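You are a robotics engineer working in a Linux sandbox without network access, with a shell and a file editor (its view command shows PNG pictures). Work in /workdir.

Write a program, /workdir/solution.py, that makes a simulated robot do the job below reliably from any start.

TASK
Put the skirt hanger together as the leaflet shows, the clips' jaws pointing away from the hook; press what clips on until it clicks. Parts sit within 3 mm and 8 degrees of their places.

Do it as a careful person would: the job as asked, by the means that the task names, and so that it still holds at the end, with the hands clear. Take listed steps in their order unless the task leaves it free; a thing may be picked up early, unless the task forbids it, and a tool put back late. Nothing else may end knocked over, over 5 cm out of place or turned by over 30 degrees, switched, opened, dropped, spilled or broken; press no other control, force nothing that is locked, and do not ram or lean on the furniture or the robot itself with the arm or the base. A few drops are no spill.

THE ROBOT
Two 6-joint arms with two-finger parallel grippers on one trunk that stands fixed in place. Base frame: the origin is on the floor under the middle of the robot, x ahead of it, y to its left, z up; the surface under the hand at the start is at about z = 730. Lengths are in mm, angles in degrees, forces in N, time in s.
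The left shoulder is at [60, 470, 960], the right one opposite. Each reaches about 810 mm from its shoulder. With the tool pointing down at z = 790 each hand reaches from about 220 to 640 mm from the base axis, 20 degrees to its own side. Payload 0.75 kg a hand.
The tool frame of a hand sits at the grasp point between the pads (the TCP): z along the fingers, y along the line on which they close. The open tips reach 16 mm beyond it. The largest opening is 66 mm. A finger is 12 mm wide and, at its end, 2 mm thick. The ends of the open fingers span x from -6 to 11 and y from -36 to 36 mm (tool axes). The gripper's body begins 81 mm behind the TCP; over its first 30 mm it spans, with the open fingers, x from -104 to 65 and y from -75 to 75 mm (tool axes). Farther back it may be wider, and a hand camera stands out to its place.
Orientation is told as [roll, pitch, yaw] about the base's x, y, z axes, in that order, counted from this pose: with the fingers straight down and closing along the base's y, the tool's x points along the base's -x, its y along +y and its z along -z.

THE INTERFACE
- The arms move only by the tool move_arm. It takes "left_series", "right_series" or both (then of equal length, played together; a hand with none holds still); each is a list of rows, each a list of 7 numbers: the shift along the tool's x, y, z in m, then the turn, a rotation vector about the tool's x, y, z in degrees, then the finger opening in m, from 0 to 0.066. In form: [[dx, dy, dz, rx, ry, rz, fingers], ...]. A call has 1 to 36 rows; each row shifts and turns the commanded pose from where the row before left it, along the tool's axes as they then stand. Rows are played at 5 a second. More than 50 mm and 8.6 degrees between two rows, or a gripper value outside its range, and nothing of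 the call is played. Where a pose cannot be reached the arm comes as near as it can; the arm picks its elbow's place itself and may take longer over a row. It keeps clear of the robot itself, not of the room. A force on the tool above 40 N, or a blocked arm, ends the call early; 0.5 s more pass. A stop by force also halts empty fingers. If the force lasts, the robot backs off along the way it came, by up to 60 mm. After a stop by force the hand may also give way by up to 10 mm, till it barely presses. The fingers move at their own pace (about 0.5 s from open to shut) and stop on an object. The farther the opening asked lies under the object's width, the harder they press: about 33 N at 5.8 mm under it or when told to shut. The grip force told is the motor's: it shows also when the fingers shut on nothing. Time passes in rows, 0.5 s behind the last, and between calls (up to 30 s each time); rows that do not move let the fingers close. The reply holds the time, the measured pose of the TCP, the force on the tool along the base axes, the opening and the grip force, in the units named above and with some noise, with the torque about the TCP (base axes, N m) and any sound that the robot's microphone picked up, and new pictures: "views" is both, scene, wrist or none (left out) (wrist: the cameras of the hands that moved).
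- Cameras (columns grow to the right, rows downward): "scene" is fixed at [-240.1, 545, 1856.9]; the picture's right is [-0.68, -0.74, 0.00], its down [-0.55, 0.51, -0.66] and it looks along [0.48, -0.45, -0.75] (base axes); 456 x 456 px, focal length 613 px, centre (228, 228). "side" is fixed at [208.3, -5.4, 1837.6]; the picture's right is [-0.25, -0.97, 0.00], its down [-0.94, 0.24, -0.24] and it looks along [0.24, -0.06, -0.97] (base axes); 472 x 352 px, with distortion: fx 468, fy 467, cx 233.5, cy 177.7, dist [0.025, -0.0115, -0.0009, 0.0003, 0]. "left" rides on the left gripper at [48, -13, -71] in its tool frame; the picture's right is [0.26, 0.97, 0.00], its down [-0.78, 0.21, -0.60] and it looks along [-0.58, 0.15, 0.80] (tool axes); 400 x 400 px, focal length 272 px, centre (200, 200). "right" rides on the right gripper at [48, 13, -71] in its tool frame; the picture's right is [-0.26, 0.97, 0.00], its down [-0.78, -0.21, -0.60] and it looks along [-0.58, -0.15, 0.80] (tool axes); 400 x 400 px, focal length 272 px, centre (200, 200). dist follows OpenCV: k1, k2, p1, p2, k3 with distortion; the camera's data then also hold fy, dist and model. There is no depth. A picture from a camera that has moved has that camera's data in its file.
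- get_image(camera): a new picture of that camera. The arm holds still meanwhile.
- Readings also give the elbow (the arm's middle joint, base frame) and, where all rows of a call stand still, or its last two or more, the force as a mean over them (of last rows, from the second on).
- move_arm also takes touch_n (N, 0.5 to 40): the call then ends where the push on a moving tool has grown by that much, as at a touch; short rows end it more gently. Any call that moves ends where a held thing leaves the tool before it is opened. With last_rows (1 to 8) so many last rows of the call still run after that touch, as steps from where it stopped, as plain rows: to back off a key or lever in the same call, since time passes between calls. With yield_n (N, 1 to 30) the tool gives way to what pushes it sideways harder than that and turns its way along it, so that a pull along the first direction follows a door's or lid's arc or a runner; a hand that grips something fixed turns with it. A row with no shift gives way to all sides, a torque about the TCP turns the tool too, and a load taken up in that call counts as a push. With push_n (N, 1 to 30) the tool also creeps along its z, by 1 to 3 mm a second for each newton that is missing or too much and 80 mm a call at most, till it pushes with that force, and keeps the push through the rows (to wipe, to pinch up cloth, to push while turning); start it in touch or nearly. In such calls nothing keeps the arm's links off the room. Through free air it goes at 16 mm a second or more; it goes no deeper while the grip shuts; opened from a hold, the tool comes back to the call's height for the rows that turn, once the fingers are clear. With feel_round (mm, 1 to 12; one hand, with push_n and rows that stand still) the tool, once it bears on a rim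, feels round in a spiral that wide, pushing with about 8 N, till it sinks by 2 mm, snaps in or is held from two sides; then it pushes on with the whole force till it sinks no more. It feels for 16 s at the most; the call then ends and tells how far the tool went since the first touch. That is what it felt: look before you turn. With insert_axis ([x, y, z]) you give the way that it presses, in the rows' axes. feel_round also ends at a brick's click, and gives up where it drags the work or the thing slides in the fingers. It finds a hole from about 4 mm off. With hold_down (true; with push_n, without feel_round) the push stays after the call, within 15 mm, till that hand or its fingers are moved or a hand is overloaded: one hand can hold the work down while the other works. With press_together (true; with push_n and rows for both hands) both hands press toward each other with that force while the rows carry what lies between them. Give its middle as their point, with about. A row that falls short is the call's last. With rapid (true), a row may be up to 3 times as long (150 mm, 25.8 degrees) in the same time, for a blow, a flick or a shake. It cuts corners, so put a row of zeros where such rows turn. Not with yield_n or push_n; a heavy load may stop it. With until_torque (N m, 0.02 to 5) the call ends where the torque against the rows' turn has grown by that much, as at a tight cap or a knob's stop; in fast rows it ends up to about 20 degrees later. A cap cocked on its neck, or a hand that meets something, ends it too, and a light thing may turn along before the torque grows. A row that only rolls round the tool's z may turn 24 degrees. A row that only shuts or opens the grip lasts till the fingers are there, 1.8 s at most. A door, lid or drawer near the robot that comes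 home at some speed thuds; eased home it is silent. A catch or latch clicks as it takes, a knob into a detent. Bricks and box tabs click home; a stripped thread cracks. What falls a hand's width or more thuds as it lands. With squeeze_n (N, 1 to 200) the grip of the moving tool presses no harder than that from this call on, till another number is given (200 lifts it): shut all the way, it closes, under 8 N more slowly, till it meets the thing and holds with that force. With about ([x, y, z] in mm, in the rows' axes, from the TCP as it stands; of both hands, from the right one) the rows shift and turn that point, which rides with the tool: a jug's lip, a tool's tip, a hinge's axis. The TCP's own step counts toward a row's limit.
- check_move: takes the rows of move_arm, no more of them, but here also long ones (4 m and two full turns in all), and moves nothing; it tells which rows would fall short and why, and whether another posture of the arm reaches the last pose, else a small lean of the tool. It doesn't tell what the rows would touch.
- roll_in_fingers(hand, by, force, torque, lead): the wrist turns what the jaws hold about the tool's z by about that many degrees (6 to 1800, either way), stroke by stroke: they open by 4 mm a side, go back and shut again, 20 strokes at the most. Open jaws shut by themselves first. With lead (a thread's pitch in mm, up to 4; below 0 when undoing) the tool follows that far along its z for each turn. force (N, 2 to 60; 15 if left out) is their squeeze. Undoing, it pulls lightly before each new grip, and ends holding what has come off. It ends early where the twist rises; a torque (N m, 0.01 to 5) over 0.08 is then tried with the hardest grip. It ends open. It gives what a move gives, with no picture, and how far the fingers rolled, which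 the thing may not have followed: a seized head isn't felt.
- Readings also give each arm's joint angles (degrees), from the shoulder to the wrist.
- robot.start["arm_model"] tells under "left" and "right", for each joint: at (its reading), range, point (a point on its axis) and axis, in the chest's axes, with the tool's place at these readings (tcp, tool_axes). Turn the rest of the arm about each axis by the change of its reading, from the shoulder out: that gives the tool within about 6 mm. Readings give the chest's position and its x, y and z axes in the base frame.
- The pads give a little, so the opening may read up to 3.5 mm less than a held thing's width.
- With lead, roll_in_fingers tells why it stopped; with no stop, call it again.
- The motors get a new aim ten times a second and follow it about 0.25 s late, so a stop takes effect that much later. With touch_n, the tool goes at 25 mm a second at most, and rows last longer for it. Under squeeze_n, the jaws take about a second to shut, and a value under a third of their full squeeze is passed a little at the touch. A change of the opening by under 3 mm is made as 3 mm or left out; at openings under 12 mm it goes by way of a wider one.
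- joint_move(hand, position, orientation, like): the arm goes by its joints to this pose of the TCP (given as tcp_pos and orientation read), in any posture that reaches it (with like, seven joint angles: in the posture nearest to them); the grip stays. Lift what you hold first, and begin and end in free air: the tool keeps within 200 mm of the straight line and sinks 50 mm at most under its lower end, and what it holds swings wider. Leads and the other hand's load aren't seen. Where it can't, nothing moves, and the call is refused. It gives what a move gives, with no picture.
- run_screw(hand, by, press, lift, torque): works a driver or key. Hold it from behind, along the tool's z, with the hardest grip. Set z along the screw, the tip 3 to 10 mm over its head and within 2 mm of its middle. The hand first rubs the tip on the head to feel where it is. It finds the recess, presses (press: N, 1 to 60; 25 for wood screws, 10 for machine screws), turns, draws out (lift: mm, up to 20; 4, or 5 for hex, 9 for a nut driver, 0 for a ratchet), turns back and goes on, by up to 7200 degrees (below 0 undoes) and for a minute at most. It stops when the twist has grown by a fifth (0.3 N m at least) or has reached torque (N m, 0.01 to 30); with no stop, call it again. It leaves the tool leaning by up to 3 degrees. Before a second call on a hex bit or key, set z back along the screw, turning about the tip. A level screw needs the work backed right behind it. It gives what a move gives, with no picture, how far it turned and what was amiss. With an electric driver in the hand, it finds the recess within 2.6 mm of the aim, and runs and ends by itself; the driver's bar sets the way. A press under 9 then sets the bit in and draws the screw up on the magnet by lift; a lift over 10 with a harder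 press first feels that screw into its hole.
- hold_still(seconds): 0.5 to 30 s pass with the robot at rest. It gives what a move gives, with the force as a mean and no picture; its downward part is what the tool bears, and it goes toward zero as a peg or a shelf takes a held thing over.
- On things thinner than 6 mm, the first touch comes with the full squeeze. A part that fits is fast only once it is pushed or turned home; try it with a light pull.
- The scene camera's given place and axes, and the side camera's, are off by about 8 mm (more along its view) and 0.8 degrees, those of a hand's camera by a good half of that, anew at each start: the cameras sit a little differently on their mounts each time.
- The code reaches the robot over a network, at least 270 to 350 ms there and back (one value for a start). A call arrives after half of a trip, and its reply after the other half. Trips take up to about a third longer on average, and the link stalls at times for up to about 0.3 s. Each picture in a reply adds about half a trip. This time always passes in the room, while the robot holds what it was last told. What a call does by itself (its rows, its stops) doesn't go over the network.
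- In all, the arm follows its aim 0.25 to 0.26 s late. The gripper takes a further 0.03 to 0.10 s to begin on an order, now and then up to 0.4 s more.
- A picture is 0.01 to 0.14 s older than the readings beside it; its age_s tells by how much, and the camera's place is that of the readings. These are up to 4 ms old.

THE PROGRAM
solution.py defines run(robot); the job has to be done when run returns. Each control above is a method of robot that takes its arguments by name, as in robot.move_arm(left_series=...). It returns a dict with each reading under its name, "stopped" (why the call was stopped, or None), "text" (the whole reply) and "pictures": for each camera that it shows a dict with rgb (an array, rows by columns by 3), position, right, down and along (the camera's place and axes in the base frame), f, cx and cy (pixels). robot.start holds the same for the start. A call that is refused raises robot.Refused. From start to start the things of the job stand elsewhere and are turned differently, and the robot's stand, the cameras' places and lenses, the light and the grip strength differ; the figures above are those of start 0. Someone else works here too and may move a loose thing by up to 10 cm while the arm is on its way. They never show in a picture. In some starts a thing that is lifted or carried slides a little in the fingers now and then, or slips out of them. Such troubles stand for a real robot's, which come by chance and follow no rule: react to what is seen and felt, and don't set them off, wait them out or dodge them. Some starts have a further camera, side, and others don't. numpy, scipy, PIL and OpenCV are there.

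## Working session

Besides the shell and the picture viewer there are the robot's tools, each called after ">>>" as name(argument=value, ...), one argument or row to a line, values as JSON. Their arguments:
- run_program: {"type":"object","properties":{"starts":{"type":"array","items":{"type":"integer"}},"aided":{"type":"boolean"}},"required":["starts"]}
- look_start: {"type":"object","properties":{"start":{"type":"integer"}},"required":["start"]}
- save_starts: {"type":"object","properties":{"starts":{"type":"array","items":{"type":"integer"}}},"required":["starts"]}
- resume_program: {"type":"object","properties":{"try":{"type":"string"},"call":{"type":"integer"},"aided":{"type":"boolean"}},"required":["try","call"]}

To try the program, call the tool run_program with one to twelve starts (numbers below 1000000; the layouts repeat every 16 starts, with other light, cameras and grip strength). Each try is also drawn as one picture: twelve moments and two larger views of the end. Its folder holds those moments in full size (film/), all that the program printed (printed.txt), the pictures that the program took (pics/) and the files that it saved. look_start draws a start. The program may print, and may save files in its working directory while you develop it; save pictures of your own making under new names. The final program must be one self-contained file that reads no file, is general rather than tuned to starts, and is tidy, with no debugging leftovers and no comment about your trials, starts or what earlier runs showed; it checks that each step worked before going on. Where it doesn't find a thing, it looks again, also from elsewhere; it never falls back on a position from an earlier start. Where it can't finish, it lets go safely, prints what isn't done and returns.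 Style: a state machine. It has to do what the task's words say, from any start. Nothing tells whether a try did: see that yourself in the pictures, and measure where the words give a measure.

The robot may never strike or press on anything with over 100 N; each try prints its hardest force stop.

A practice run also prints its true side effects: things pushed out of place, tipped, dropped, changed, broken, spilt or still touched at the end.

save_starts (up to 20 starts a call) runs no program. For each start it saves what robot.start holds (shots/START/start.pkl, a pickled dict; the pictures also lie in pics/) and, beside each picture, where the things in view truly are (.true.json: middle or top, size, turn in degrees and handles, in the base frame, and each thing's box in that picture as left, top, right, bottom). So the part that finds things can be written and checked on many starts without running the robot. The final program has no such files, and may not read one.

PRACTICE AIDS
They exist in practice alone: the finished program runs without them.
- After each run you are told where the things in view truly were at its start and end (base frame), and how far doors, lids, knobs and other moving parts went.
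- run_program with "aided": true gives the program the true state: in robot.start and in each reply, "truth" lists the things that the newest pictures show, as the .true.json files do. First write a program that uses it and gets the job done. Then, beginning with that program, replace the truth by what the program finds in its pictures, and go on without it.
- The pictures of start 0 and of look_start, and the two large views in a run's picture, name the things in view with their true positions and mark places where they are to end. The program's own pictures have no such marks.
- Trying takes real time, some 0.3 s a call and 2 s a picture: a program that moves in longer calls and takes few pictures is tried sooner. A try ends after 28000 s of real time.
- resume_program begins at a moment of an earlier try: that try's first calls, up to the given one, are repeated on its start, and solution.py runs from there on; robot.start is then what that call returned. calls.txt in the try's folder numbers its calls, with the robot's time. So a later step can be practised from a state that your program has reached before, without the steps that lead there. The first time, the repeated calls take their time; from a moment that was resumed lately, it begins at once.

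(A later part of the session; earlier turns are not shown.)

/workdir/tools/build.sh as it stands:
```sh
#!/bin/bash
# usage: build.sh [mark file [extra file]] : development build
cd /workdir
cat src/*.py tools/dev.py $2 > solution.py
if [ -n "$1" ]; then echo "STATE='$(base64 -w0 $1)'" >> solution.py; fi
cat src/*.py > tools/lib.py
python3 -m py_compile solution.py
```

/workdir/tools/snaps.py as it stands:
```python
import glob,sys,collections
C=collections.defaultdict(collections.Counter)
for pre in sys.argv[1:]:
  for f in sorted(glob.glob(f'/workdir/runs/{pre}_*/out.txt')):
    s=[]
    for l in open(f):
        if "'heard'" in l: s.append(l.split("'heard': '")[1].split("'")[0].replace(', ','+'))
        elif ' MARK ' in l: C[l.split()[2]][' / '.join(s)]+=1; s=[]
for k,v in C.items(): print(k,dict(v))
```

```bash
cd /workdir && awk 'length>120' src/*.py; tools/build.sh && rm -rf /tmp/src_051 && cp -r src /tmp/src_051; df -h /workdir | tail -1
```

```text
/dev/vda        252G   16G   66G  20% /
```

>>> run_program(
  starts=[324,325,326,327,328,329,330,331,332,333,334,335],
)

```text
start 324: the program ran to its end; ended at 1193 s after 481 calls; force stops 0; side effects: none; picture: runs/051_start324/film.png
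truly, at the start (base frame, mm): hanger frame middle [500.0, -30.0, 741.0], turned 92.0 degrees; clip bar middle [433.0, 180.0, 748.0], turned -2.0 degrees; clip bar middle [434.0, 223.0, 748.0], turned -2.0 degrees; clip bar middle [436.0, 266.0, 748.0], turned -2.0 degrees; side strip middle [437.0, 310.0, 747.0], turned -92.0 degrees; side strip middle [438.0, 356.0, 747.0], turned -92.0 degrees; skirt clip middle [334.0, -349.0, 745.0], turned -81.0 degrees; skirt clip middle [341.0, -422.0, 745.0], turned -90.0 degrees; skirt clip middle [348.0, -498.0, 745.0], turned -83.0 degrees; skirt clip middle [412.0, -342.0, 745.0], turned -81.0 degrees; skirt clip middle [415.0, -440.0, 745.0], turned -54.0 degrees; skirt clip middle [426.0, -491.0, 745.0], turned -83.0 degrees; hanger hook middle [535.0, -350.0, 746.0], turned -85.0 degrees; head plate middle [483.0, -471.0, 739.0], turned -85.0 degrees; size marker middle [534.0, -466.0, 743.0], turned -85.0 degrees; corner cap middle [568.0, -429.0, 742.0], turned 26.0 degrees
truly, at the end (base frame, mm): hanger frame middle [378.0, -95.0, 741.0], turned -92.0 degrees; clip bar middle [413.0, -97.0, 743.0], turned -92.0 degrees; clip bar middle [353.0, -94.0, 743.0], turned -92.0 degrees; clip bar middle [293.0, -92.0, 743.0], turned -92.0 degrees; side strip middle [348.0, -229.0, 749.0], turned -92.0 degrees; side strip middle [359.0, 41.0, 749.0], turned -92.0 degrees; skirt clip middle [340.0, -168.0, 743.0], turned -92.0 degrees; skirt clip middle [400.0, -171.0, 743.0], turned -92.0 degrees; skirt clip middle [280.0, -166.0, 743.0], turned -93.0 degrees; skirt clip middle [406.0, -21.0, 743.0], turned -92.0 degrees; skirt clip middle [286.0, -16.0, 743.0], turned -93.0 degrees; skirt clip middle [346.0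, -19.0, 743.0], turned -92.0 degrees; hanger hook middle [508.0, -100.0, 742.0], turned -92.0 degrees; head plate middle [463.0, -98.0, 751.0], turned 88.0 degrees; size marker middle [491.0, -99.0, 744.0], turned 88.0 degrees; corner cap middle [469.0, 37.0, 745.0], turned 54.0 degrees
The hanger is assembled.

start 325: the program ran to its end; ended at 1207 s after 514 calls; force stops 0; side effects: none; picture: runs/051_start325/film.png
truly, at the start (base frame, mm): hanger frame middle [443.0, -58.0, 741.0], turned -34.0 degrees; clip bar middle [450.0, 180.0, 748.0], turned 0.0 degrees; clip bar middle [450.0, 223.0, 748.0], turned 0.0 degrees; clip bar middle [450.0, 266.0, 748.0], turned 0.0 degrees; side strip middle [450.0, 310.0, 747.0], turned -90.0 degrees; side strip middle [450.0, 356.0, 747.0], turned -90.0 degrees; skirt clip middle [331.0, -322.0, 745.0], turned -86.0 degrees; skirt clip middle [330.0, -395.0, 745.0], turned -95.0 degrees; skirt clip middle [329.0, -472.0, 745.0], turned -88.0 degrees; skirt clip middle [409.0, -322.0, 745.0], turned -86.0 degrees; skirt clip middle [408.0, -396.0, 745.0], turned -95.0 degrees; skirt clip middle [407.0, -472.0, 745.0], turned -88.0 degrees; hanger hook middle [530.0, -343.0, 746.0], turned -90.0 degrees; head plate middle [466.0, -457.0, 739.0], turned -90.0 degrees; size marker middle [517.0, -458.0, 743.0], turned -90.0 degrees; corner cap middle [570.0, -428.0, 742.0], turned 0.0 degrees
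truly, at the end (base frame, mm): hanger frame middle [373.0, -98.0, 741.0], turned -90.0 degrees; clip bar middle [409.0, -97.0, 743.0], turned -90.0 degrees; clip bar middle [349.0, -97.0, 743.0], turned -90.0 degrees; clip bar middle [289.0, -98.0, 743.0], turned -90.0 degrees; side strip middle [349.0, -233.0, 749.0], turned -90.0 degrees; side strip middle [348.0, 37.0, 749.0], turned -90.0 degrees; skirt clip middle [278.0, -23.0, 743.0], turned -89.0 degrees; skirt clip middle [399.0, -172.0, 743.0], turned -90.0 degrees; skirt clip middle [339.0, -173.0, 743.0], turned -90.0 degrees; skirt clip middle [398.0, -23.0, 743.0], turned -89.0 degrees; skirt clip middle [338.0, -23.0, 743.0], turned -89.0 degrees; skirt clip middle [279.0, -173.0, 743.0], turned -90.0 degrees; hanger hook middle [503.0, -96.0, 742.0], turned -88.0 degrees; head plate middle [459.0, -97.0, 751.0], turned -90.0 degrees; size marker middle [487.0, -96.0, 744.0], turned -90.0 degrees; corner cap middle [458.0, 38.0, 745.0], turned 60.0 degrees
The hanger is assembled.

start 326: the program ran to its end; ended at 1307 s after 556 calls; force stops 0; side effects: none; picture: runs/051_start326/film.png
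truly, at the start (base frame, mm): hanger frame middle [353.0, -116.0, 741.0], turned -81.0 degrees; clip bar middle [400.0, 130.0, 748.0], turned 0.0 degrees; clip bar middle [400.0, 173.0, 748.0], turned 0.0 degrees; clip bar middle [400.0, 216.0, 748.0], turned 0.0 degrees; side strip middle [400.0, 260.0, 747.0], turned -90.0 degrees; side strip middle [400.0, 306.0, 747.0], turned -90.0 degrees; skirt clip middle [285.0, -371.0, 745.0], turned -86.0 degrees; skirt clip middle [285.0, -444.0, 745.0], turned -95.0 degrees; skirt clip middle [285.0, -520.0, 745.0], turned -88.0 degrees; skirt clip middle [365.0, -385.0, 745.0], turned 135.0 degrees; skirt clip middle [363.0, -444.0, 745.0], turned -95.0 degrees; skirt clip middle [363.0, -520.0, 745.0], turned -88.0 degrees; hanger hook middle [484.0, -390.0, 746.0], turned -90.0 degrees; head plate middle [422.0, -505.0, 739.0], turned -90.0 degrees; size marker middle [473.0, -505.0, 743.0], turned -90.0 degrees; corner cap middle [525.0, -475.0, 742.0], turned 0.0 degrees
truly, at the end (base frame, mm): hanger frame middle [388.0, -100.0, 741.0], turned -88.0 degrees; clip bar middle [423.0, -99.0, 743.0], turned -88.0 degrees; clip bar middle [363.0, -101.0, 743.0], turned -88.0 degrees; clip bar middle [303.0, -103.0, 743.0], turned -88.0 degrees; side strip middle [368.0, -235.0, 749.0], turned -88.0 degrees; side strip middle [359.0, 34.0, 749.0], turned -88.0 degrees; skirt clip middle [411.0, -24.0, 743.0], turned -87.0 degrees; skirt clip middle [296.0, -178.0, 743.0], turned -88.0 degrees; skirt clip middle [356.0, -176.0, 743.0], turned -88.0 degrees; skirt clip middle [291.0, -28.0, 743.0], turned -88.0 degrees; skirt clip middle [416.0, -174.0, 743.0], turned -88.0 degrees; skirt clip middle [351.0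, -26.0, 743.0], turned -88.0 degrees; hanger hook middle [518.0, -95.0, 742.0], turned -87.0 degrees; head plate middle [474.0, -97.0, 751.0], turned 93.0 degrees; size marker middle [502.0, -96.0, 744.0], turned 93.0 degrees; corner cap middle [469.0, 38.0, 745.0], turned 31.0 degrees
The hanger is assembled.

start 327: the program ran to its end; ended at 1083 s after 444 calls; force stops 0; side effects: none; picture: runs/051_start327/film.png
truly, at the start (base frame, mm): hanger frame middle [511.0, -78.0, 741.0], turned 97.0 degrees; clip bar middle [450.0, 180.0, 748.0], turned 0.0 degrees; clip bar middle [450.0, 223.0, 748.0], turned 0.0 degrees; clip bar middle [450.0, 266.0, 748.0], turned 0.0 degrees; side strip middle [450.0, 310.0, 747.0], turned -90.0 degrees; side strip middle [450.0, 356.0, 747.0], turned -90.0 degrees; skirt clip middle [335.0, -321.0, 745.0], turned -86.0 degrees; skirt clip middle [335.0, -394.0, 745.0], turned -95.0 degrees; skirt clip middle [335.0, -470.0, 745.0], turned -88.0 degrees; skirt clip middle [411.0, -322.0, 745.0], turned 108.0 degrees; skirt clip middle [411.0, -412.0, 745.0], turned -83.0 degrees; skirt clip middle [413.0, -470.0, 745.0], turned -88.0 degrees; hanger hook middle [534.0, -340.0, 746.0], turned -90.0 degrees; head plate middle [472.0, -455.0, 739.0], turned -90.0 degrees; size marker middle [523.0, -455.0, 743.0], turned -90.0 degrees; corner cap middle [637.0, -506.0, 737.0], turned 12.0 degrees
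truly, at the end (base frame, mm): hanger frame middle [383.0, -87.0, 741.0], turned -91.0 degrees; clip bar middle [418.0, -87.0, 743.0], turned -91.0 degrees; clip bar middle [358.0, -87.0, 743.0], turned -91.0 degrees; clip bar middle [299.0, -85.0, 743.0], turned -91.0 degrees; side strip middle [356.0, -221.0, 749.0], turned -91.0 degrees; side strip middle [361.0, 48.0, 749.0], turned -91.0 degrees; skirt clip middle [410.0, -12.0, 743.0], turned -91.0 degrees; skirt clip middle [407.0, -162.0, 743.0], turned -91.0 degrees; skirt clip middle [287.0, -160.0, 743.0], turned -91.0 degrees; skirt clip middle [347.0, -161.0, 743.0], turned -91.0 degrees; skirt clip middle [290.0, -10.0, 743.0], turned -91.0 degrees; skirt clip middle [350.0, -11.0, 743.0], turned -91.0 degrees; hanger hook middle [513.0, -88.0, 742.0], turned -90.0 degrees; head plate middle [469.0, -88.0, 751.0], turned 90.0 degrees; size marker middle [497.0, -88.0, 744.0], turned 90.0 degrees; corner cap middle [466.0, -223.0, 745.0], turned 160.0 degrees
The hanger is assembled.

start 328: the program ran to its end; ended at 1205 s after 457 calls; force stops 0; side effects: none; picture: runs/051_start328/film.png
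truly, at the start (base frame, mm): hanger frame middle [399.0, -151.0, 741.0], turned 169.0 degrees; clip bar middle [400.0, 80.0, 748.0], turned 0.0 degrees; clip bar middle [400.0, 123.0, 748.0], turned 0.0 degrees; clip bar middle [400.0, 166.0, 748.0], turned 0.0 degrees; side strip middle [400.0, 210.0, 747.0], turned -90.0 degrees; side strip middle [400.0, 256.0, 747.0], turned -90.0 degrees; skirt clip middle [285.0, -421.0, 745.0], turned -86.0 degrees; skirt clip middle [285.0, -494.0, 745.0], turned -95.0 degrees; skirt clip middle [285.0, -570.0, 745.0], turned -88.0 degrees; skirt clip middle [359.0, -435.0, 745.0], turned 12.0 degrees; skirt clip middle [363.0, -494.0, 745.0], turned -95.0 degrees; skirt clip middle [363.0, -570.0, 745.0], turned -88.0 degrees; hanger hook middle [484.0, -440.0, 746.0], turned -90.0 degrees; head plate middle [422.0, -555.0, 739.0], turned -90.0 degrees; size marker middle [473.0, -555.0, 743.0], turned -90.0 degrees; corner cap middle [525.0, -525.0, 742.0], turned 0.0 degrees
truly, at the end (base frame, mm): hanger frame middle [390.0, -117.0, 741.0], turned -92.0 degrees; clip bar middle [426.0, -118.0, 743.0], turned -92.0 degrees; clip bar middle [366.0, -116.0, 743.0], turned -92.0 degrees; clip bar middle [306.0, -114.0, 743.0], turned -92.0 degrees; side strip middle [361.0, -251.0, 749.0], turned -92.0 degrees; side strip middle [370.0, 18.0, 749.0], turned -92.0 degrees; skirt clip middle [413.0, -193.0, 743.0], turned -93.0 degrees; skirt clip middle [298.0, -39.0, 743.0], turned -91.0 degrees; skirt clip middle [293.0, -189.0, 743.0], turned -92.0 degrees; skirt clip middle [418.0, -43.0, 743.0], turned -91.0 degrees; skirt clip middle [358.0, -41.0, 743.0], turned -92.0 degrees; skirt clip middle [353.0,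 -191.0, 743.0], turned -92.0 degrees; hanger hook middle [520.0, -122.0, 742.0], turned -93.0 degrees; head plate middle [475.0, -120.0, 751.0], turned 89.0 degrees; size marker middle [503.0, -121.0, 744.0], turned -92.0 degrees; corner cap middle [480.0, 15.0, 745.0], turned 119.0 degrees
The hanger is assembled.

start 329: the program ran to its end; ended at 1067 s after 455 calls; force stops 0; side effects: none; picture: runs/051_start329/film.png
truly, at the start (base frame, mm): hanger frame middle [408.0, -63.0, 741.0], turned -98.0 degrees; clip bar middle [450.0, 180.0, 748.0], turned 0.0 degrees; clip bar middle [450.0, 223.0, 748.0], turned 0.0 degrees; clip bar middle [450.0, 266.0, 748.0], turned 0.0 degrees; side strip middle [450.0, 310.0, 747.0], turned -90.0 degrees; side strip middle [450.0, 356.0, 747.0], turned -90.0 degrees; skirt clip middle [335.0, -321.0, 745.0], turned -86.0 degrees; skirt clip middle [335.0, -394.0, 745.0], turned -95.0 degrees; skirt clip middle [335.0, -470.0, 745.0], turned -88.0 degrees; skirt clip middle [413.0, -321.0, 745.0], turned -86.0 degrees; skirt clip middle [413.0, -394.0, 745.0], turned -95.0 degrees; skirt clip middle [413.0, -470.0, 745.0], turned -88.0 degrees; hanger hook middle [534.0, -340.0, 746.0], turned -90.0 degrees; head plate middle [472.0, -455.0, 739.0], turned -90.0 degrees; size marker middle [523.0, -455.0, 743.0], turned -90.0 degrees; corner cap middle [595.0, -415.0, 742.0], turned 112.0 degrees
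truly, at the end (base frame, mm): hanger frame middle [374.0, -85.0, 741.0], turned -90.0 degrees; clip bar middle [410.0, -85.0, 743.0], turned -90.0 degrees; clip bar middle [350.0, -86.0, 743.0], turned -90.0 degrees; clip bar middle [290.0, -85.0, 743.0], turned -90.0 degrees; side strip middle [350.0, -220.0, 749.0], turned -90.0 degrees; side strip middle [350.0, 50.0, 749.0], turned -90.0 degrees; skirt clip middle [400.0, -10.0, 743.0], turned -89.0 degrees; skirt clip middle [400.0, -160.0, 743.0], turned -90.0 degrees; skirt clip middle [340.0, -160.0, 743.0], turned -90.0 degrees; skirt clip middle [280.0, -10.0, 743.0], turned -90.0 degrees; skirt clip middle [340.0, -10.0, 743.0], turned -90.0 degrees; skirt clip middle [280.0, -160.0, 743.0], turned -90.0 degrees; hanger hook middle [504.0, -85.0, 742.0], turned -90.0 degrees; head plate middle [460.0, -85.0, 751.0], turned 89.0 degrees; size marker middle [488.0, -85.0, 744.0], turned 90.0 degrees; corner cap middle [460.0, -220.0, 745.0], turned 143.0 degrees
The hanger is assembled.

start 330: the program ran to its end; ended at 1265 s after 552 calls; force stops 0; side effects: none; picture: runs/051_start330/film.png
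truly, at the start (base frame, mm): hanger frame middle [390.0, -46.0, 741.0], turned -40.0 degrees; clip bar middle [400.0, 180.0, 748.0], turned 0.0 degrees; clip bar middle [400.0, 223.0, 748.0], turned 0.0 degrees; clip bar middle [400.0, 266.0, 748.0], turned 0.0 degrees; side strip middle [400.0, 310.0, 747.0], turned -90.0 degrees; side strip middle [400.0, 356.0, 747.0], turned -90.0 degrees; skirt clip middle [284.0, -324.0, 745.0], turned -86.0 degrees; skirt clip middle [283.0, -397.0, 745.0], turned -95.0 degrees; skirt clip middle [283.0, -474.0, 745.0], turned -88.0 degrees; skirt clip middle [362.0, -325.0, 745.0], turned -86.0 degrees; skirt clip middle [361.0, -398.0, 745.0], turned -95.0 degrees; skirt clip middle [361.0, -474.0, 745.0], turned -88.0 degrees; hanger hook middle [483.0, -345.0, 746.0], turned -90.0 degrees; head plate middle [420.0, -459.0, 739.0], turned -90.0 degrees; size marker middle [471.0, -460.0, 743.0], turned -90.0 degrees; corner cap middle [523.0, -430.0, 742.0], turned 0.0 degrees
truly, at the end (base frame, mm): hanger frame middle [375.0, -96.0, 741.0], turned -89.0 degrees; clip bar middle [410.0, -96.0, 743.0], turned -89.0 degrees; clip bar middle [350.0, -96.0, 743.0], turned -89.0 degrees; clip bar middle [290.0, -97.0, 743.0], turned -89.0 degrees; side strip middle [352.0, -232.0, 749.0], turned -89.0 degrees; side strip middle [349.0, 38.0, 749.0], turned -89.0 degrees; skirt clip middle [401.0, -171.0, 743.0], turned -90.0 degrees; skirt clip middle [279.0, -23.0, 743.0], turned -89.0 degrees; skirt clip middle [281.0, -173.0, 743.0], turned -89.0 degrees; skirt clip middle [399.0, -21.0, 743.0], turned -89.0 degrees; skirt clip middle [339.0, -22.0, 743.0], turned -89.0 degrees; skirt clip middle [341.0, -172.0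, 743.0], turned -89.0 degrees; hanger hook middle [505.0, -95.0, 742.0], turned -90.0 degrees; head plate middle [460.0, -95.0, 751.0], turned -89.0 degrees; size marker middle [488.0, -95.0, 744.0], turned 91.0 degrees; corner cap middle [459.0, 40.0, 745.0], turned 29.0 degrees
The hanger is assembled.

start 331: the program ran to its end; ended at 1095 s after 449 calls; force stops 0; side effects: none; picture: runs/051_start331/film.png
truly, at the start (base frame, mm): hanger frame middle [437.0, -6.0, 741.0], turned -174.0 degrees; clip bar middle [450.0, 180.0, 748.0], turned 0.0 degrees; clip bar middle [450.0, 223.0, 748.0], turned 0.0 degrees; clip bar middle [450.0, 266.0, 748.0], turned 0.0 degrees; side strip middle [450.0, 310.0, 747.0], turned -90.0 degrees; side strip middle [450.0, 356.0, 747.0], turned -90.0 degrees; skirt clip middle [335.0, -321.0, 745.0], turned -86.0 degrees; skirt clip middle [335.0, -394.0, 745.0], turned -95.0 degrees; skirt clip middle [335.0, -470.0, 745.0], turned -88.0 degrees; skirt clip middle [413.0, -321.0, 745.0], turned -86.0 degrees; skirt clip middle [430.0, -377.0, 745.0], turned 118.0 degrees; skirt clip middle [413.0, -470.0, 745.0], turned -88.0 degrees; hanger hook middle [534.0, -340.0, 746.0], turned -90.0 degrees; head plate middle [472.0, -455.0, 739.0], turned -90.0 degrees; size marker middle [523.0, -455.0, 743.0], turned -90.0 degrees; corner cap middle [575.0, -425.0, 742.0], turned 0.0 degrees
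truly, at the end (base frame, mm): hanger frame middle [380.0, -89.0, 741.0], turned -89.0 degrees; clip bar middle [415.0, -88.0, 743.0], turned -89.0 degrees; clip bar middle [355.0, -89.0, 743.0], turned -89.0 degrees; clip bar middle [295.0, -90.0, 743.0], turned -89.0 degrees; side strip middle [357.0, -224.0, 749.0], turned 90.0 degrees; side strip middle [353.0, 46.0, 749.0], turned -89.0 degrees; skirt clip middle [404.0, -14.0, 743.0], turned -89.0 degrees; skirt clip middle [284.0, -15.0, 743.0], turned -90.0 degrees; skirt clip middle [286.0, -165.0, 743.0], turned -90.0 degrees; skirt clip middle [346.0, -164.0, 743.0], turned -89.0 degrees; skirt clip middle [406.0, -163.0, 743.0], turned -90.0 degrees; skirt clip middle [344.0, -14.0, 743.0], turned -90.0 degrees; hanger hook middle [510.0, -87.0, 742.0], turned -90.0 degrees; head plate middle [465.0, -88.0, 751.0], turned -89.0 degrees; size marker middle [493.0, -88.0, 744.0], turned -90.0 degrees; corner cap middle [463.0, 47.0, 745.0], turned 62.0 degrees
The hanger is assembled.

start 332: the program ran to its end; ended at 1053 s after 444 calls; force stops 0; side effects: none; picture: runs/051_start332/film.png
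truly, at the start (base frame, mm): hanger frame middle [435.0, -35.0, 741.0], turned -147.0 degrees; clip bar middle [450.0, 180.0, 748.0], turned 0.0 degrees; clip bar middle [450.0, 223.0, 748.0], turned 0.0 degrees; clip bar middle [450.0, 266.0, 748.0], turned 0.0 degrees; side strip middle [450.0, 310.0, 747.0], turned -90.0 degrees; side strip middle [450.0, 356.0, 747.0], turned -90.0 degrees; skirt clip middle [335.0, -321.0, 745.0], turned -86.0 degrees; skirt clip middle [335.0, -394.0, 745.0], turned -95.0 degrees; skirt clip middle [335.0, -470.0, 745.0], turned -88.0 degrees; skirt clip middle [414.0, -301.0, 745.0], turned -109.0 degrees; skirt clip middle [438.0, -383.0, 745.0], turned 66.0 degrees; skirt clip middle [413.0, -470.0, 745.0], turned -88.0 degrees; hanger hook middle [534.0, -340.0, 746.0], turned -90.0 degrees; head plate middle [472.0, -455.0, 739.0], turned -90.0 degrees; size marker middle [523.0, -455.0, 743.0], turned -90.0 degrees; corner cap middle [550.0, -412.0, 742.0], turned 99.0 degrees
truly, at the end (base frame, mm): hanger frame middle [383.0, -92.0, 741.0], turned -89.0 degrees; clip bar middle [418.0, -92.0, 743.0], turned -89.0 degrees; clip bar middle [359.0, -93.0, 743.0], turned -89.0 degrees; clip bar middle [298.0, -94.0, 743.0], turned -89.0 degrees; side strip middle [361.0, -228.0, 749.0], turned 91.0 degrees; side strip middle [356.0, 42.0, 749.0], turned -89.0 degrees; skirt clip middle [410.0, -167.0, 743.0], turned -89.0 degrees; skirt clip middle [350.0, -168.0, 743.0], turned -89.0 degrees; skirt clip middle [287.0, -19.0, 743.0], turned -89.0 degrees; skirt clip middle [407.0, -17.0, 743.0], turned -89.0 degrees; skirt clip middle [347.0, -18.0, 743.0], turned -89.0 degrees; skirt clip middle [290.0, -169.0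, 743.0], turned -89.0 degrees; hanger hook middle [513.0, -90.0, 742.0], turned -88.0 degrees; head plate middle [468.0, -91.0, 751.0], turned -89.0 degrees; size marker middle [496.0, -90.0, 744.0], turned 91.0 degrees; corner cap middle [466.0, 44.0, 745.0], turned -171.0 degrees
The hanger is assembled.

start 333: the program ran to its end; ended at 1309 s after 586 calls; force stops 0; side effects: none; picture: runs/051_start333/film.png
truly, at the start (base frame, mm): hanger frame middle [457.0, -85.0, 741.0], turned -13.0 degrees; clip bar middle [450.0, 180.0, 748.0], turned 0.0 degrees; clip bar middle [450.0, 223.0, 748.0], turned 0.0 degrees; clip bar middle [450.0, 266.0, 748.0], turned 0.0 degrees; side strip middle [450.0, 310.0, 747.0], turned -90.0 degrees; side strip middle [450.0, 356.0, 747.0], turned -90.0 degrees; skirt clip middle [340.0, -318.0, 745.0], turned -89.0 degrees; skirt clip middle [337.0, -391.0, 745.0], turned -98.0 degrees; skirt clip middle [333.0, -467.0, 745.0], turned -91.0 degrees; skirt clip middle [405.0, -336.0, 745.0], turned -144.0 degrees; skirt clip middle [415.0, -395.0, 745.0], turned -98.0 degrees; skirt clip middle [411.0, -471.0, 745.0], turned -91.0 degrees; hanger hook middle [539.0, -346.0, 746.0], turned -93.0 degrees; head plate middle [471.0, -458.0, 739.0], turned -93.0 degrees; size marker middle [522.0, -461.0, 743.0], turned -93.0 degrees; corner cap middle [590.0, -427.0, 742.0], turned -13.0 degrees
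truly, at the end (base frame, mm): hanger frame middle [379.0, -88.0, 741.0], turned -88.0 degrees; clip bar middle [415.0, -88.0, 743.0], turned -88.0 degrees; clip bar middle [355.0, -89.0, 743.0], turned -88.0 degrees; clip bar middle [295.0, -91.0, 743.0], turned -88.0 degrees; side strip middle [359.0, -224.0, 749.0], turned 92.0 degrees; side strip middle [351.0, 46.0, 749.0], turned -88.0 degrees; skirt clip middle [403.0, -13.0, 743.0], turned -88.0 degrees; skirt clip middle [407.0, -162.0, 743.0], turned -89.0 degrees; skirt clip middle [347.0, -164.0, 743.0], turned -89.0 degrees; skirt clip middle [283.0, -16.0, 743.0], turned -88.0 degrees; skirt clip middle [343.0, -14.0, 743.0], turned -88.0 degrees; skirt clip middle [287.0, -166.0, 743.0], turned -89.0 degrees; hanger hook middle [509.0, -85.0, 742.0], turned -89.0 degrees; head plate middle [465.0, -86.0, 752.0], turned 92.0 degrees; size marker middle [493.0, -85.0, 744.0], turned -89.0 degrees; corner cap middle [469.0, -221.0, 745.0], turned -7.0 degrees
The hanger is assembled.

start 334: the program ran to its end; ended at 1233 s after 507 calls; force stops 0; side effects: none; picture: runs/051_start334/film.png
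truly, at the start (base frame, mm): hanger frame middle [412.0, -111.0, 741.0], turned -98.0 degrees; clip bar middle [450.0, 130.0, 748.0], turned 0.0 degrees; clip bar middle [450.0, 173.0, 748.0], turned 0.0 degrees; clip bar middle [450.0, 216.0, 748.0], turned 0.0 degrees; side strip middle [450.0, 260.0, 747.0], turned -90.0 degrees; side strip middle [450.0, 306.0, 747.0], turned -90.0 degrees; skirt clip middle [335.0, -371.0, 745.0], turned -86.0 degrees; skirt clip middle [335.0, -444.0, 745.0], turned -95.0 degrees; skirt clip middle [335.0, -520.0, 745.0], turned -88.0 degrees; skirt clip middle [413.0, -371.0, 745.0], turned -86.0 degrees; skirt clip middle [413.0, -444.0, 745.0], turned -95.0 degrees; skirt clip middle [413.0, -520.0, 745.0], turned -88.0 degrees; hanger hook middle [534.0, -390.0, 746.0], turned -90.0 degrees; head plate middle [472.0, -505.0, 739.0], turned -90.0 degrees; size marker middle [523.0, -505.0, 743.0], turned -90.0 degrees; corner cap middle [579.0, -511.0, 742.0], turned -86.0 degrees
truly, at the end (base frame, mm): hanger frame middle [371.0, -107.0, 741.0], turned -90.0 degrees; clip bar middle [406.0, -107.0, 743.0], turned -89.0 degrees; clip bar middle [346.0, -107.0, 743.0], turned -89.0 degrees; clip bar middle [286.0, -108.0, 743.0], turned -90.0 degrees; side strip middle [347.0, -243.0, 749.0], turned -90.0 degrees; side strip middle [345.0, 27.0, 749.0], turned -90.0 degrees; skirt clip middle [395.0, -32.0, 743.0], turned -89.0 degrees; skirt clip middle [335.0, -33.0, 743.0], turned -90.0 degrees; skirt clip middle [275.0, -33.0, 743.0], turned -89.0 degrees; skirt clip middle [397.0, -182.0, 743.0], turned -90.0 degrees; skirt clip middle [337.0, -183.0, 743.0], turned -90.0 degrees; skirt clip middle [277.0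, -183.0, 743.0], turned -90.0 degrees; hanger hook middle [501.0, -106.0, 742.0], turned -89.0 degrees; head plate middle [456.0, -107.0, 751.0], turned 91.0 degrees; size marker middle [484.0, -106.0, 744.0], turned -89.0 degrees; corner cap middle [455.0, 28.0, 745.0], turned -25.0 degrees
The hanger is assembled.

start 335: the program ran to its end; ended at 222 s after 64 calls; force stops 0; side effects: none; picture: runs/051_start335/film.png
truly, at the start (base frame, mm): hanger frame middle [411.0, -73.0, 741.0], turned -91.0 degrees; clip bar middle [450.0, 180.0, 748.0], turned 0.0 degrees; clip bar middle [450.0, 223.0, 748.0], turned 0.0 degrees; clip bar middle [450.0, 266.0, 748.0], turned 0.0 degrees; side strip middle [450.0, 310.0, 747.0], turned -90.0 degrees; side strip middle [450.0, 356.0, 747.0], turned -90.0 degrees; skirt clip middle [335.0, -321.0, 745.0], turned -86.0 degrees; skirt clip middle [335.0, -394.0, 745.0], turned -95.0 degrees; skirt clip middle [335.0, -470.0, 745.0], turned -88.0 degrees; skirt clip middle [413.0, -321.0, 745.0], turned -86.0 degrees; skirt clip middle [413.0, -394.0, 745.0], turned -95.0 degrees; skirt clip middle [413.0, -470.0, 745.0], turned -88.0 degrees; hanger hook middle [534.0, -340.0, 746.0], turned -90.0 degrees; head plate middle [472.0, -455.0, 739.0], turned -90.0 degrees; size marker middle [523.0, -455.0, 743.0], turned -90.0 degrees; corner cap middle [575.0, -425.0, 742.0], turned 0.0 degrees
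truly, at the end (base frame, mm): hanger frame middle [411.0, -73.0, 741.0], turned -91.0 degrees; clip bar middle [450.0, 180.0, 748.0], turned 0.0 degrees; clip bar middle [450.0, 223.0, 748.0], turned 0.0 degrees; clip bar middle [450.0, 266.0, 748.0], turned 0.0 degrees; side strip middle [450.0, 310.0, 747.0], turned -90.0 degrees; side strip middle [450.0, 356.0, 747.0], turned -90.0 degrees; skirt clip middle [335.0, -321.0, 745.0], turned -86.0 degrees; skirt clip middle [335.0, -394.0, 745.0], turned -95.0 degrees; skirt clip middle [335.0, -470.0, 745.0], turned -88.0 degrees; skirt clip middle [413.0, -321.0, 745.0], turned -86.0 degrees; skirt clip middle [413.0, -394.0, 745.0], turned -95.0 degrees; skirt clip middle [413.0, -470.0, 745.0], turned -88.0 degrees; hanger hook middle [534.0, -340.0, 746.0], turned -90.0 degrees; head plate middle [472.0, -455.0, 739.0], turned -90.0 degrees; size marker middle [523.0, -455.0, 743.0], turned -90.0 degrees; corner cap middle [575.0, -425.0, 742.0], turned 0.0 degrees
Not done: bar, bar, bar, strip, strip, clip, clip, clip, clip, clip, clip, hook, plate, marker, cap, cap
```

```bash
cd /workdir && python3 tools/sum.py 051 | cut -c1-220; python3 tools/snaps.py 051 2>&1 | tail -5 | cut -c1-200; cut -c1-150 runs/051_start335/out.txt; python3 tools/see.py 051_start335 0 24 0.7 5
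```

```text
051_start324 re:68 1:34 2:41[t1] 3:58[STOP@150 SETBA@151 DROPP@152 s t1] 4:36 5:21 6:19 7:18 8:19 9:19 10:18 11:17 12:17 13:18 14:30[t1] 15:24 16:23 ||  #481 END 16 t= 1192.4 cpu 51
051_start325 re:58 1:36 2:35 3:27[t1] 4:35[t1] 5:20 6:24 7:17 8:17 9:21 10:30 11:17 12:43[t4] 13:35[t1] 14:37[t1] 15:41[t2] 16:20 ||  #514 END 16 t= 1206.6 cpu 51
051_start326 re:61 1:35 2:62[t3] 3:30 4:31 5:23 6:29[t1] 7:21 8:29[t1] 9:23 10:17 11:28 12:86[aside] 13:19 14:26 15:18 16:17 ||  #556 END 16 t= 1306.7 cpu 72
051_start327 re:62 1:32 2:39 3:37 4:37 5:19 6:23 7:17 8:19 9:18 10:17 11:19 12:19 13:20 14:28[t1] 15:19 16:18 ||  #444 END 16 t= 1082.6 cpu 49
051_start328 re:76 1:40 2:36 3:36 4:34 5:21 6:19 7:20 8:22 9:18 10:19 11:18 12:20 13:20 14:19 15:19 16:19 ||  #457 END 16 t= 1205.2 cpu 66
051_start329 re:57 1:35 2:38 3:32 4:38 5:28[t1] 6:21 7:18 8:19 9:17 10:17 11:18 12:16 13:23 14:36[t2] 15:21 16:20 ||  #455 END 16 t= 1067.2 cpu 45
051_start330 re:64 1:35 2:58[t2] 3:40 4:37 5:28[t1] 6:28[t1] 7:20 8:17 9:24[t1] 10:18 11:23 12:32[STOP@401 SETBA@402 DROPP@403 s] 13:41 14:32[t1] 15:21 16:33[RESCU@520] ||  #552 END 16 t= 1265.2 cpu 62
051_start331 re:64 1:31 2:34 3:20 4:46[t1] 5:22 6:35[t1] 7:17 8:21 9:17 10:20 11:18 12:16 13:21 14:29[t1] 15:19 16:18 ||  #449 END 16 t= 1095.0 cpu 49
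051_start332 re:67 1:36 2:33 3:21 4:33 5:19 6:19 7:20 8:18 9:16 10:19 11:16 12:17 13:20 14:50[t2] 15:23 16:16 ||  #444 END 16 t= 1053.1 cpu 51
051_start333 re:61 1:55[t2] 2:37 3:24 4:33 5:18 6:20 7:18 8:18 9:22 10:21 11:17 12:16 13:41[t2] 14:63[t5] 15:26 16:95[t7 ph] ||  #586 END 16 t= 1308.6 cpu 53
051_start334 re:87 1:31 2:34 3:32 4:33 5:30[t1] 6:20 7:18 8:20 9:22 10:18 11:19 12:17 13:43[t3] 14:45[t2] 15:20 16:17 ||  #507 END 16 t= 1233.2 cpu 66
051_start335 ||  #64 END 0 t= 221.4 cpu 19
12 {'': 11}
13 {'snap+snap': 10, 'snap+snap / pop': 1}
14 {'snap': 11}
15 {'snap': 11}
16 {'snap': 11}
#0 STATE set_up bar
#6 search 0.19 [466. 194.] 74.23
#9 search 0.16 [438. 194.] 92.78
#12 search 0.17 [ 328. -460.] 167.01
#15 search 0.17 [542.  44.] 74.23
#18 search 0.19 [466. 194.] 74.23
#21 search 0.17 [440. 194.] 92.78
#21 STATE set_up bar
#26 search 0.19 [468. 192.] 74.23
#29 search 0.17 [440. 196.] 92.78
#32 search 0.17 [404.  24.] 74.23
#35 search 0.17 [540.  38.] 74.23
#38 search 0.19 [468. 192.] 74.23
#41 search 0.17 [440. 194.] 92.78
#41 STATE set_up bar
#46 search 0.19 [468. 192.] 74.23
#49 search 0.16 [440. 194.] 92.78
#52 search 0.17 [454. 198.] 74.23
#55 search 0.17 [542.  46.] 74.23
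#58 search 0.19 [468. 192.] 74.23
#61 search 0.17 [440. 194.] 92.78
#61 STATE set_up bar
#64 END 0 t= 221.4 cpu 19
19 views
```

View /workdir/v/m.png

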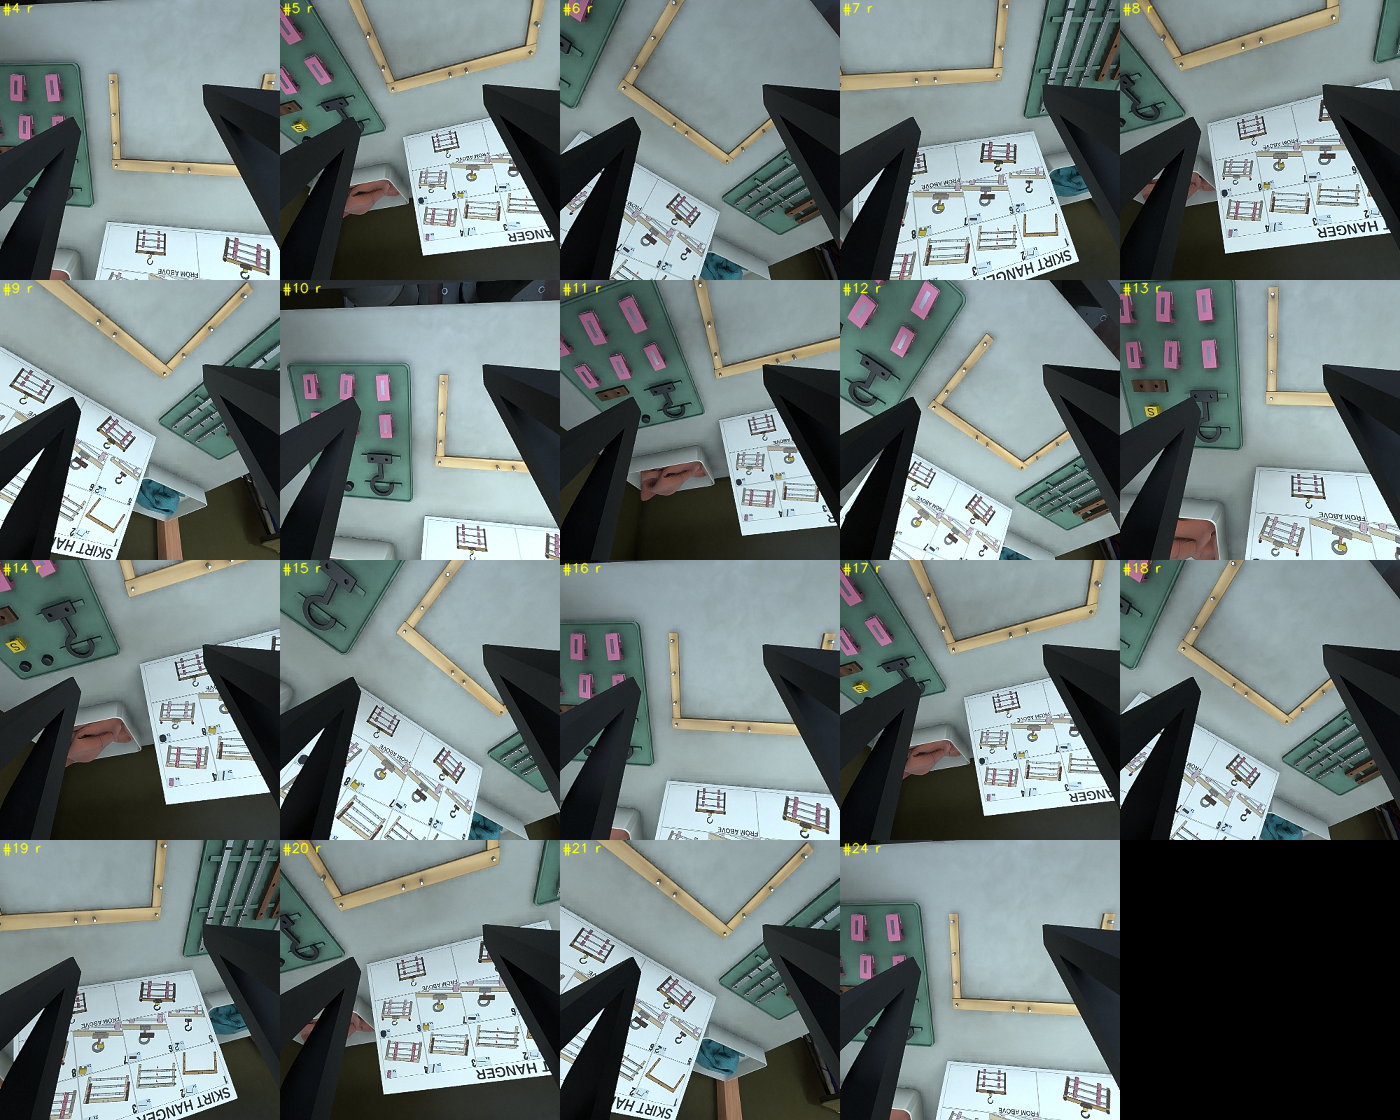

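```bash
cd /workdir && cat src/d_vision.py
```

```text
# ---------------------------------------------------------------------------- vision

Fit = namedtuple("Fit", "pose seen share information")


def tones(rgb, white):
    """Red against green, green against blue and brightness, all as logarithms against the table's."""
    t = np.log(rgb + 6) - white
    return t[..., 0] - t[..., 1], t[..., 1] - t[..., 2], t.mean(-1)


def table_white(rgb):
    """The table's colour: the bright, nearly grey part of a picture of it."""
    t = np.log(cv2.GaussianBlur(rgb[:230].astype(np.float32), (0, 0), 1) + 6)
    a, b, light = t[..., 0] - t[..., 1], t[..., 1] - t[..., 2], t.mean(-1)
    grey = (np.abs(a - 0.06) < 0.12) & (np.abs(b - 0.11) < 0.16) & (light > np.percentile(light, 30))
    return np.median(t[grey] if grey.sum() > 2000 else t.reshape(-1, 3), axis=0)


def likeness(tone, stuff):
    """How much colours look like a stuff, from 0 to 1."""
    a, b, light = tone
    grey = ramp(np.abs(a), 0.2, 0.1) * ramp(b, 0.24, 0.12)
    if stuff == WOOD:
        return ramp(b + 0.5 * a, 0.14, 0.28) * ramp(a, 0.0, 0.08) * ramp(b, 0.8, 0.65)
    if stuff == BROWN:
        return ramp(a - 0.6 * b, 0.02, 0.1) * ramp(a, 0.05, 0.13) * ramp(b, -0.08, -0.01)
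    if stuff == PINK:
        return ramp(a - b, 0.15, 0.4) * ramp(b, 0.08, 0.0)
    if stuff == YELLOW:
        return ramp(b, 0.45, 0.7)
    if stuff == GREEN:
        return ramp(a, -0.1, -0.2)
    if stuff == DARK:
        return grey * ramp(light, -0.15, -0.45)
    return grey


def contrast(inner, outer, stuff):
    """How much a change from the inner to the outer colour looks like the outline of a stuff."""
    darker = outer[2] - inner[2]
    change = np.sqrt(darker ** 2 + 4 * (inner[0] - outer[0]) ** 2 + 4 * (inner[1] - outer[1]) ** 2)
    if stuff == STEEL:
        return ramp(change, 0.04, 0.3) * (0.3 + 0.7 * likeness(inner, STEEL))
    if stuff == HOLE:
        return np.maximum(ramp(-darker, 0.1, 0.5), 0.6 * ramp(change, 0.05, 0.4))
    if stuff in (RIB, FINGER):
        return ramp(darker, 0.15, 0.6)
    if stuff == PIN:
        return np.maximum(ramp(outer[0] + outer[1] - inner[0] - inner[1], 0.05, 0.2), ramp(darker, 0.3, 0.8))
    if stuff == LABEL:
        return np.clip(likeness(outer, PINK) - likeness(inner, PINK), 0, 1)
    gate = np.clip(likeness(inner, stuff) - likeness(outer, stuff), 0, 1)
    if stuff in (DARK, BROWN):
        gate = np.maximum(gate, 0.7 * ramp(darker, 0.15, 0.6) * ramp(inner[2], -0.2, -0.6))
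    return gate


class View:
    """A hand camera's picture, with the camera's pose as the calibrated arm gives it."""

    def __init__(self, picture, camera, white):
        self.rgb = cv2.GaussianBlur(picture["rgb"].astype(np.float32), (0, 0), 0.6)
        self.f, self.centre = picture["f"], np.array([picture["cx"], picture["cy"]]) - 0.5
        self.camera, self.white = camera, white
        self.size = np.array(self.rgb.shape[1::-1])
        self.blind = np.zeros(self.rgb.shape[:2], np.uint8)

    def pixels(self, points):
        """Where points, given in the camera's frame, lie in the picture."""
        return points[..., :2] / np.maximum(points[..., 2:], 1) * self.f + self.centre

    def covered(self, bodies, margin):
        """The pixels that convex bodies, given by their corners, cover or come near."""
        mask = np.zeros(self.rgb.shape[:2], np.uint8)
        for corners in bodies:
            uv = self.pixels(act(inv(self.camera), corners))
            cv2.fillConvexPoly(mask, cv2.convexHull(np.clip(uv, -2e4, 2e4).astype(np.int32)), 1)
        return cv2.dilate(mask, cv2.getStructuringElement(cv2.MORPH_ELLIPSE, (2 * margin + 1,) * 2))

    def mask_fingers(self, tool, opening):
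        self.blind = self.covered([act(tool, (np.array(piece) + (0, opening / 2, 0)) * (1, k, 1))
                                   for k, piece in product((-1, 1), FINGER_PIECES)], 4)

    def looks_like(self, stuff):
        """How much each pixel looks like a stuff. Brown parts may cover the wood; steel is grey, but gleams."""
        tone = tones(self.rgb, self.white)
        if stuff == WOOD:
            return np.maximum(likeness(tone, WOOD), likeness(tone, BROWN))
        gleam = cv2.morphologyEx(tone[2].astype(np.float32), cv2.MORPH_TOPHAT, np.ones((19, 19), np.uint8))
        return likeness(tone, stuff) * (ramp(gleam, 0.05, 0.2) if stuff == STEEL else 1)

    def sample(self, image, uv, border=cv2.BORDER_REPLICATE):
        uv = uv.astype(np.float32)
        return cv2.remap(image, uv[..., 0], uv[..., 1], cv2.INTER_LINEAR, borderMode=border)

    def shows(self, points):
        """Which points, given in the camera's frame, lie in the picture and clear of the fingers."""
        uv = self.pixels(points)
        inside = (points[..., 2] > 20) & (uv > 2).all(-1) & (uv < self.size - 3).all(-1)
        u, v = np.moveaxis(np.clip(uv, 0, self.size - 1).round().astype(int), -1, 0)
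        return inside & (self.blind[v, u] == 0)

    def visible(self, shape, T, others):
        """The shape's edge points that should show, with their normals in the picture and their weights."""
        M = inv(self.camera) @ T
        eye = inv(M)[:3, 3]
        points, out, outline, crease = shape.contour(eye)
        i = np.flatnonzero((outline | crease) & self.shows(act(M, points)))
        pixel = act(M, points[i])[:, 2:] / self.f
        beside = out[i] * pixel * 2.5
        lost = shape.hides(eye, points[i] + unit(eye - points[i]) * (1 + shape.radius[i, None]))
        lost |= outline[i] & shape.hides(eye, points[i] + beside, np.where(shape.crisp[i], -1, shape.stuff[i]))
        for other, where in others:
            A = inv(where) @ T
            for side in (beside, -beside):
                lost |= other.hides(act(A, eye), act(A, points[i] + side))
        i = i[~lost]
        uv = self.pixels(act(M, points[i]))
        run = (self.pixels(act(M, points[i] + 0.1 * shape.along[i])) - uv) * 10
        normal = unit(run)[:, ::-1] * (1, -1)
        normal *= np.sign((normal * (self.pixels(act(M, points[i] + 0.1 * out[i])) - uv)).sum(1))[:, None]
        weight = np.minimum(np.linalg.norm(run, axis=1) * shape.length[i] / 3, 1.5)
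        return i, uv, normal, weight, crease[i]

    def profiles(self, uv, normal, stuff, crease, span):
        """Along each normal: offsets, how much each looks like the edge, and the edge's exact offset."""
        offsets = np.arange(-span - 3, span + 3.01, 0.5)
        grid = uv[:, None] + normal[:, None] * offsets[None, :, None]
        run = normal[:, None, ::-1] * (1, -1)
        rgb = sum(self.sample(self.rgb, grid + k * run) for k in (-1, 0, 1)) / 3
        tone = np.array(tones(rgb, self.white))
        inner, outer = np.roll(tone, 4, 2), np.roll(tone, -4, 2)
        gate = np.zeros(rgb.shape[:2])
        for s in np.unique(stuff):
            gate[stuff == s] = contrast(inner[:, stuff == s], outer[:, stuff == s], s)
        fold = crease & np.isin(stuff, (BROWN, DARK, YELLOW))
        fall = inner[2, fold] - outer[2, fold]
        gate[fold] = np.maximum(ramp(fall, 0.05, 0.4), 0.4 * ramp(-fall, 0.05, 0.4))
        slope = np.linalg.norm(np.roll(rgb, -1, 1) - np.roll(rgb, 1, 1), axis=-1)
        before, after = np.roll(slope, 1, 1), np.roll(slope, -1, 1)
        free = (self.sample(self.blind, grid) == 0) & (grid > 0).all(-1) & (grid < self.size - 1).all(-1)
        score = gate * slope / (slope + 6) * ((slope >= before) & (slope > after) & free & (np.abs(offsets) <= span))
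        exact = offsets + 0.25 * (before - after) / np.minimum(before - 2 * slope + after, -1e-6)
        return offsets, score, exact

    def motion(self, points, normal, pivot):
        """Pixels that edge points (camera frame) move along their normals per mm and degree about the pivot."""
        P = inv(self.camera) @ pivot
        g = np.c_[normal, -(normal * points[:, :2]).sum(1) / points[:, 2]] * self.f / points[:, 2:]
        return np.c_[g @ P[:3, :3], np.radians(np.cross(points - P[:3, 3], g)) @ P[:3, :3]]

    def search(self, J, weight, offsets, score):
        """The twist, in deviations, that lays the most edge points on edges, by ever finer random search."""
        random = np.random.default_rng(0)
        rows = np.arange(len(J))[::max(1, len(J) // 250)]
        J, weight, score = J[rows], weight[rows], score[rows].astype(np.float32)
        reach = np.linalg.norm(J, axis=1).mean()
        tries = random.normal(size=(2500, 6)) * 1.3
        tries[0] = 0
        for spread in (0.35, 0.2, 0.1, 0.05, 0.025):
            width = max(0.8, reach * spread)
            blurred = cv2.GaussianBlur(score, (0, 0), sigmaX=2 * width, sigmaY=0.01) * 5 * width
            index = np.clip(((tries @ J.T - offsets[0]) * 2).round().astype(int), 0, len(offsets) - 1)
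            merit = np.minimum(blurred, 1)[np.arange(len(J)), index] @ weight / weight.sum()
            merit -= 0.008 * (tries ** 2).sum(1)
            best = tries[np.argsort(-merit)[:25]]
            mixed = best[random.integers(25, size=(3, 1000))]
            tries = np.vstack([best, mixed[0] + 0.5 * (mixed[1] - mixed[2])
                               + random.normal(size=(1000, 6)) * spread * random.random((1000, 1))])
        return best[0]

    def fit(self, shape, guess, sigma, pivot=None, others=()):
        """The shape's pose. In the pivot's axes, the guess has the deviations or covariance sigma (shifts, turns)."""
        spread = np.diag(np.square(sigma)) if np.ndim(sigma) == 1 else sigma
        root, prior = np.linalg.cholesky(spread), np.linalg.inv(spread)
        pivot = pose(guess[:3, 3]) if pivot is None else pivot
        T, information = guess, np.zeros((6, 6))
        for span in (None, 5, 3, 2):
            i, uv, normal, weight, crease = self.visible(shape, T, others)
            if weight.sum() < 6:
                return Fit(T, weight.sum(), 0.0, information)

            def state():
                M = inv(self.camera) @ T
                points = act(M, shape.contour(inv(M)[:3, 3])[0][i])
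                return (((self.pixels(points) - uv) * normal).sum(1), self.motion(points, normal, pivot),
                        untwist(inv(pivot) @ T @ inv(guess) @ pivot))

            if span is None:
                J = state()[1] @ root
                reach = np.clip(round(3 * np.percentile(np.linalg.norm(J, axis=1), 80)), 4, 60)
                offsets, score, _ = self.profiles(uv, normal, shape.stuff[i], crease, reach)
                T = pivot @ twist(root @ self.search(J, weight, offsets, score)) @ inv(pivot) @ T
                continue
            offsets, score, exact = self.profiles(uv, normal, shape.stuff[i], crease, span)
            pick = (np.arange(len(i)), (score * np.exp(-0.5 * (offsets / (0.6 * span)) ** 2)).argmax(1))
            found, trust = exact[pick], ramp(score[pick], 0.05, 0.4)
            for scale in (span / 2.5, span / 4, span / 5):
                moved, J, x = state()
                miss = moved - found
                w = weight * trust / (1 + (miss / scale) ** 2) ** 2 / 0.6 ** 2
                information = J.T @ (J * w[:, None])
                step = np.linalg.solve(information + prior, -J.T @ (w * miss) - prior @ x)
                T = pivot @ twist(step) @ inv(pivot) @ T
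        share = weight @ (trust * ramp(np.abs(state()[0] - found), 1.5, 0.7)) / weight.sum()
        return Fit(T, weight.sum(), share, information)


def fit_views(views, shape, guess, sigma, pivot, others):
    """Fit a shape in one view after another, each time within what the views before have left open."""
    spread, fits = np.diag(np.square(sigma)), []
    for view in views:
        fits.append(view.fit(shape, fits[-1].pose if fits else guess, spread, pivot, others))
        spread = np.linalg.inv(np.linalg.inv(spread) + fits[-1].information / 20) + np.diag([1.3] * 3 + [0.6] * 3) ** 2
    seen = np.array([fit.seen for fit in fits])
    return fits[-1]._replace(seen=seen.mean(), share=seen @ [fit.share for fit in fits] / max(1, seen.sum()))


class Plan:
    """A map of the table from above, made of views."""
    CELL = 2.0
    X, Y = np.meshgrid(np.arange(150, 760, CELL), np.arange(-760, 560, CELL))

    def __init__(self, views):
        self.views = views

    def layer(self, stuff, z, known=()):
        """For each cell at height z: 1 if it looks like the stuff, -1 if not or if it is known, 0 if it is not seen."""
        total, weights = np.zeros(self.X.shape), np.full(self.X.shape, 1e-4)
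        for view in self.views:
            points = act(inv(view.camera), np.dstack([self.X, self.Y, np.full(self.X.shape, z)]))
            steep = (view.camera[2, 3] - z) / np.linalg.norm(points, axis=-1)
            weight = view.shows(points) * steep ** 8 * (steep > 0.5)
            like = (view.looks_like(stuff) * (1 - view.covered(known, 1))).astype(np.float32)
            total += weight * (2 * view.sample(like, view.pixels(points)) - 1)
            weights += weight
        return (total / weights).astype(np.float32)

    def spot(self, shape, stuff, z, top, period=360, count=1, area=True, known=()):
        """The best flat poses of a shape lying at height z, each with a score of at most 1."""
        layer = self.layer(stuff, z + top, known)
        blocks = [corners[:, :2] for _, _, made_of, corners in shape.blocks if made_of == stuff]
        half = int(max(np.linalg.norm(b, axis=1).max() for b in blocks) / self.CELL) + 9
        padded = np.pad(layer, half)
        best, turn = np.full(layer.shape, -9.0), np.zeros(layer.shape)
        for yaw in np.arange(0, period, min(10, 200 / half)):
            body = np.zeros((2 * half + 1,) * 2, np.uint8)
            for b in blocks:
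                corners = b @ rot((0, 0, yaw))[:2, :2].T / self.CELL + half
                cv2.fillConvexPoly(body, cv2.convexHull((corners * 16).round().astype(np.int32)), 1, shift=4)
            gap = cv2.distanceTransform(1 - body, cv2.DIST_L2, 3)
            around = (gap > 2) & (gap < 6.5)
            stencil = (body / body.sum() - around / around.sum()) / 2
            score = cv2.matchTemplate(padded, stencil.astype(np.float32), cv2.TM_CCORR)
            turn[score > best], best = yaw, np.maximum(best, score)
        found, best, extent = [], np.where(area, best, -9), np.abs(np.vstack(blocks)).max(0)
        for _ in range(count):
            cell = np.unravel_index(best.argmax(), best.shape)
            T = flat(self.X[cell], self.Y[cell], z, turn[cell])
            found.append((best[cell], T))
            local = np.abs(act(inv(T), np.dstack([self.X, self.Y, 0 * self.X]))[..., :2])
            best[(local < np.maximum(extent + 9, 1.6 * extent)).all(-1)] = -9
        return found
```

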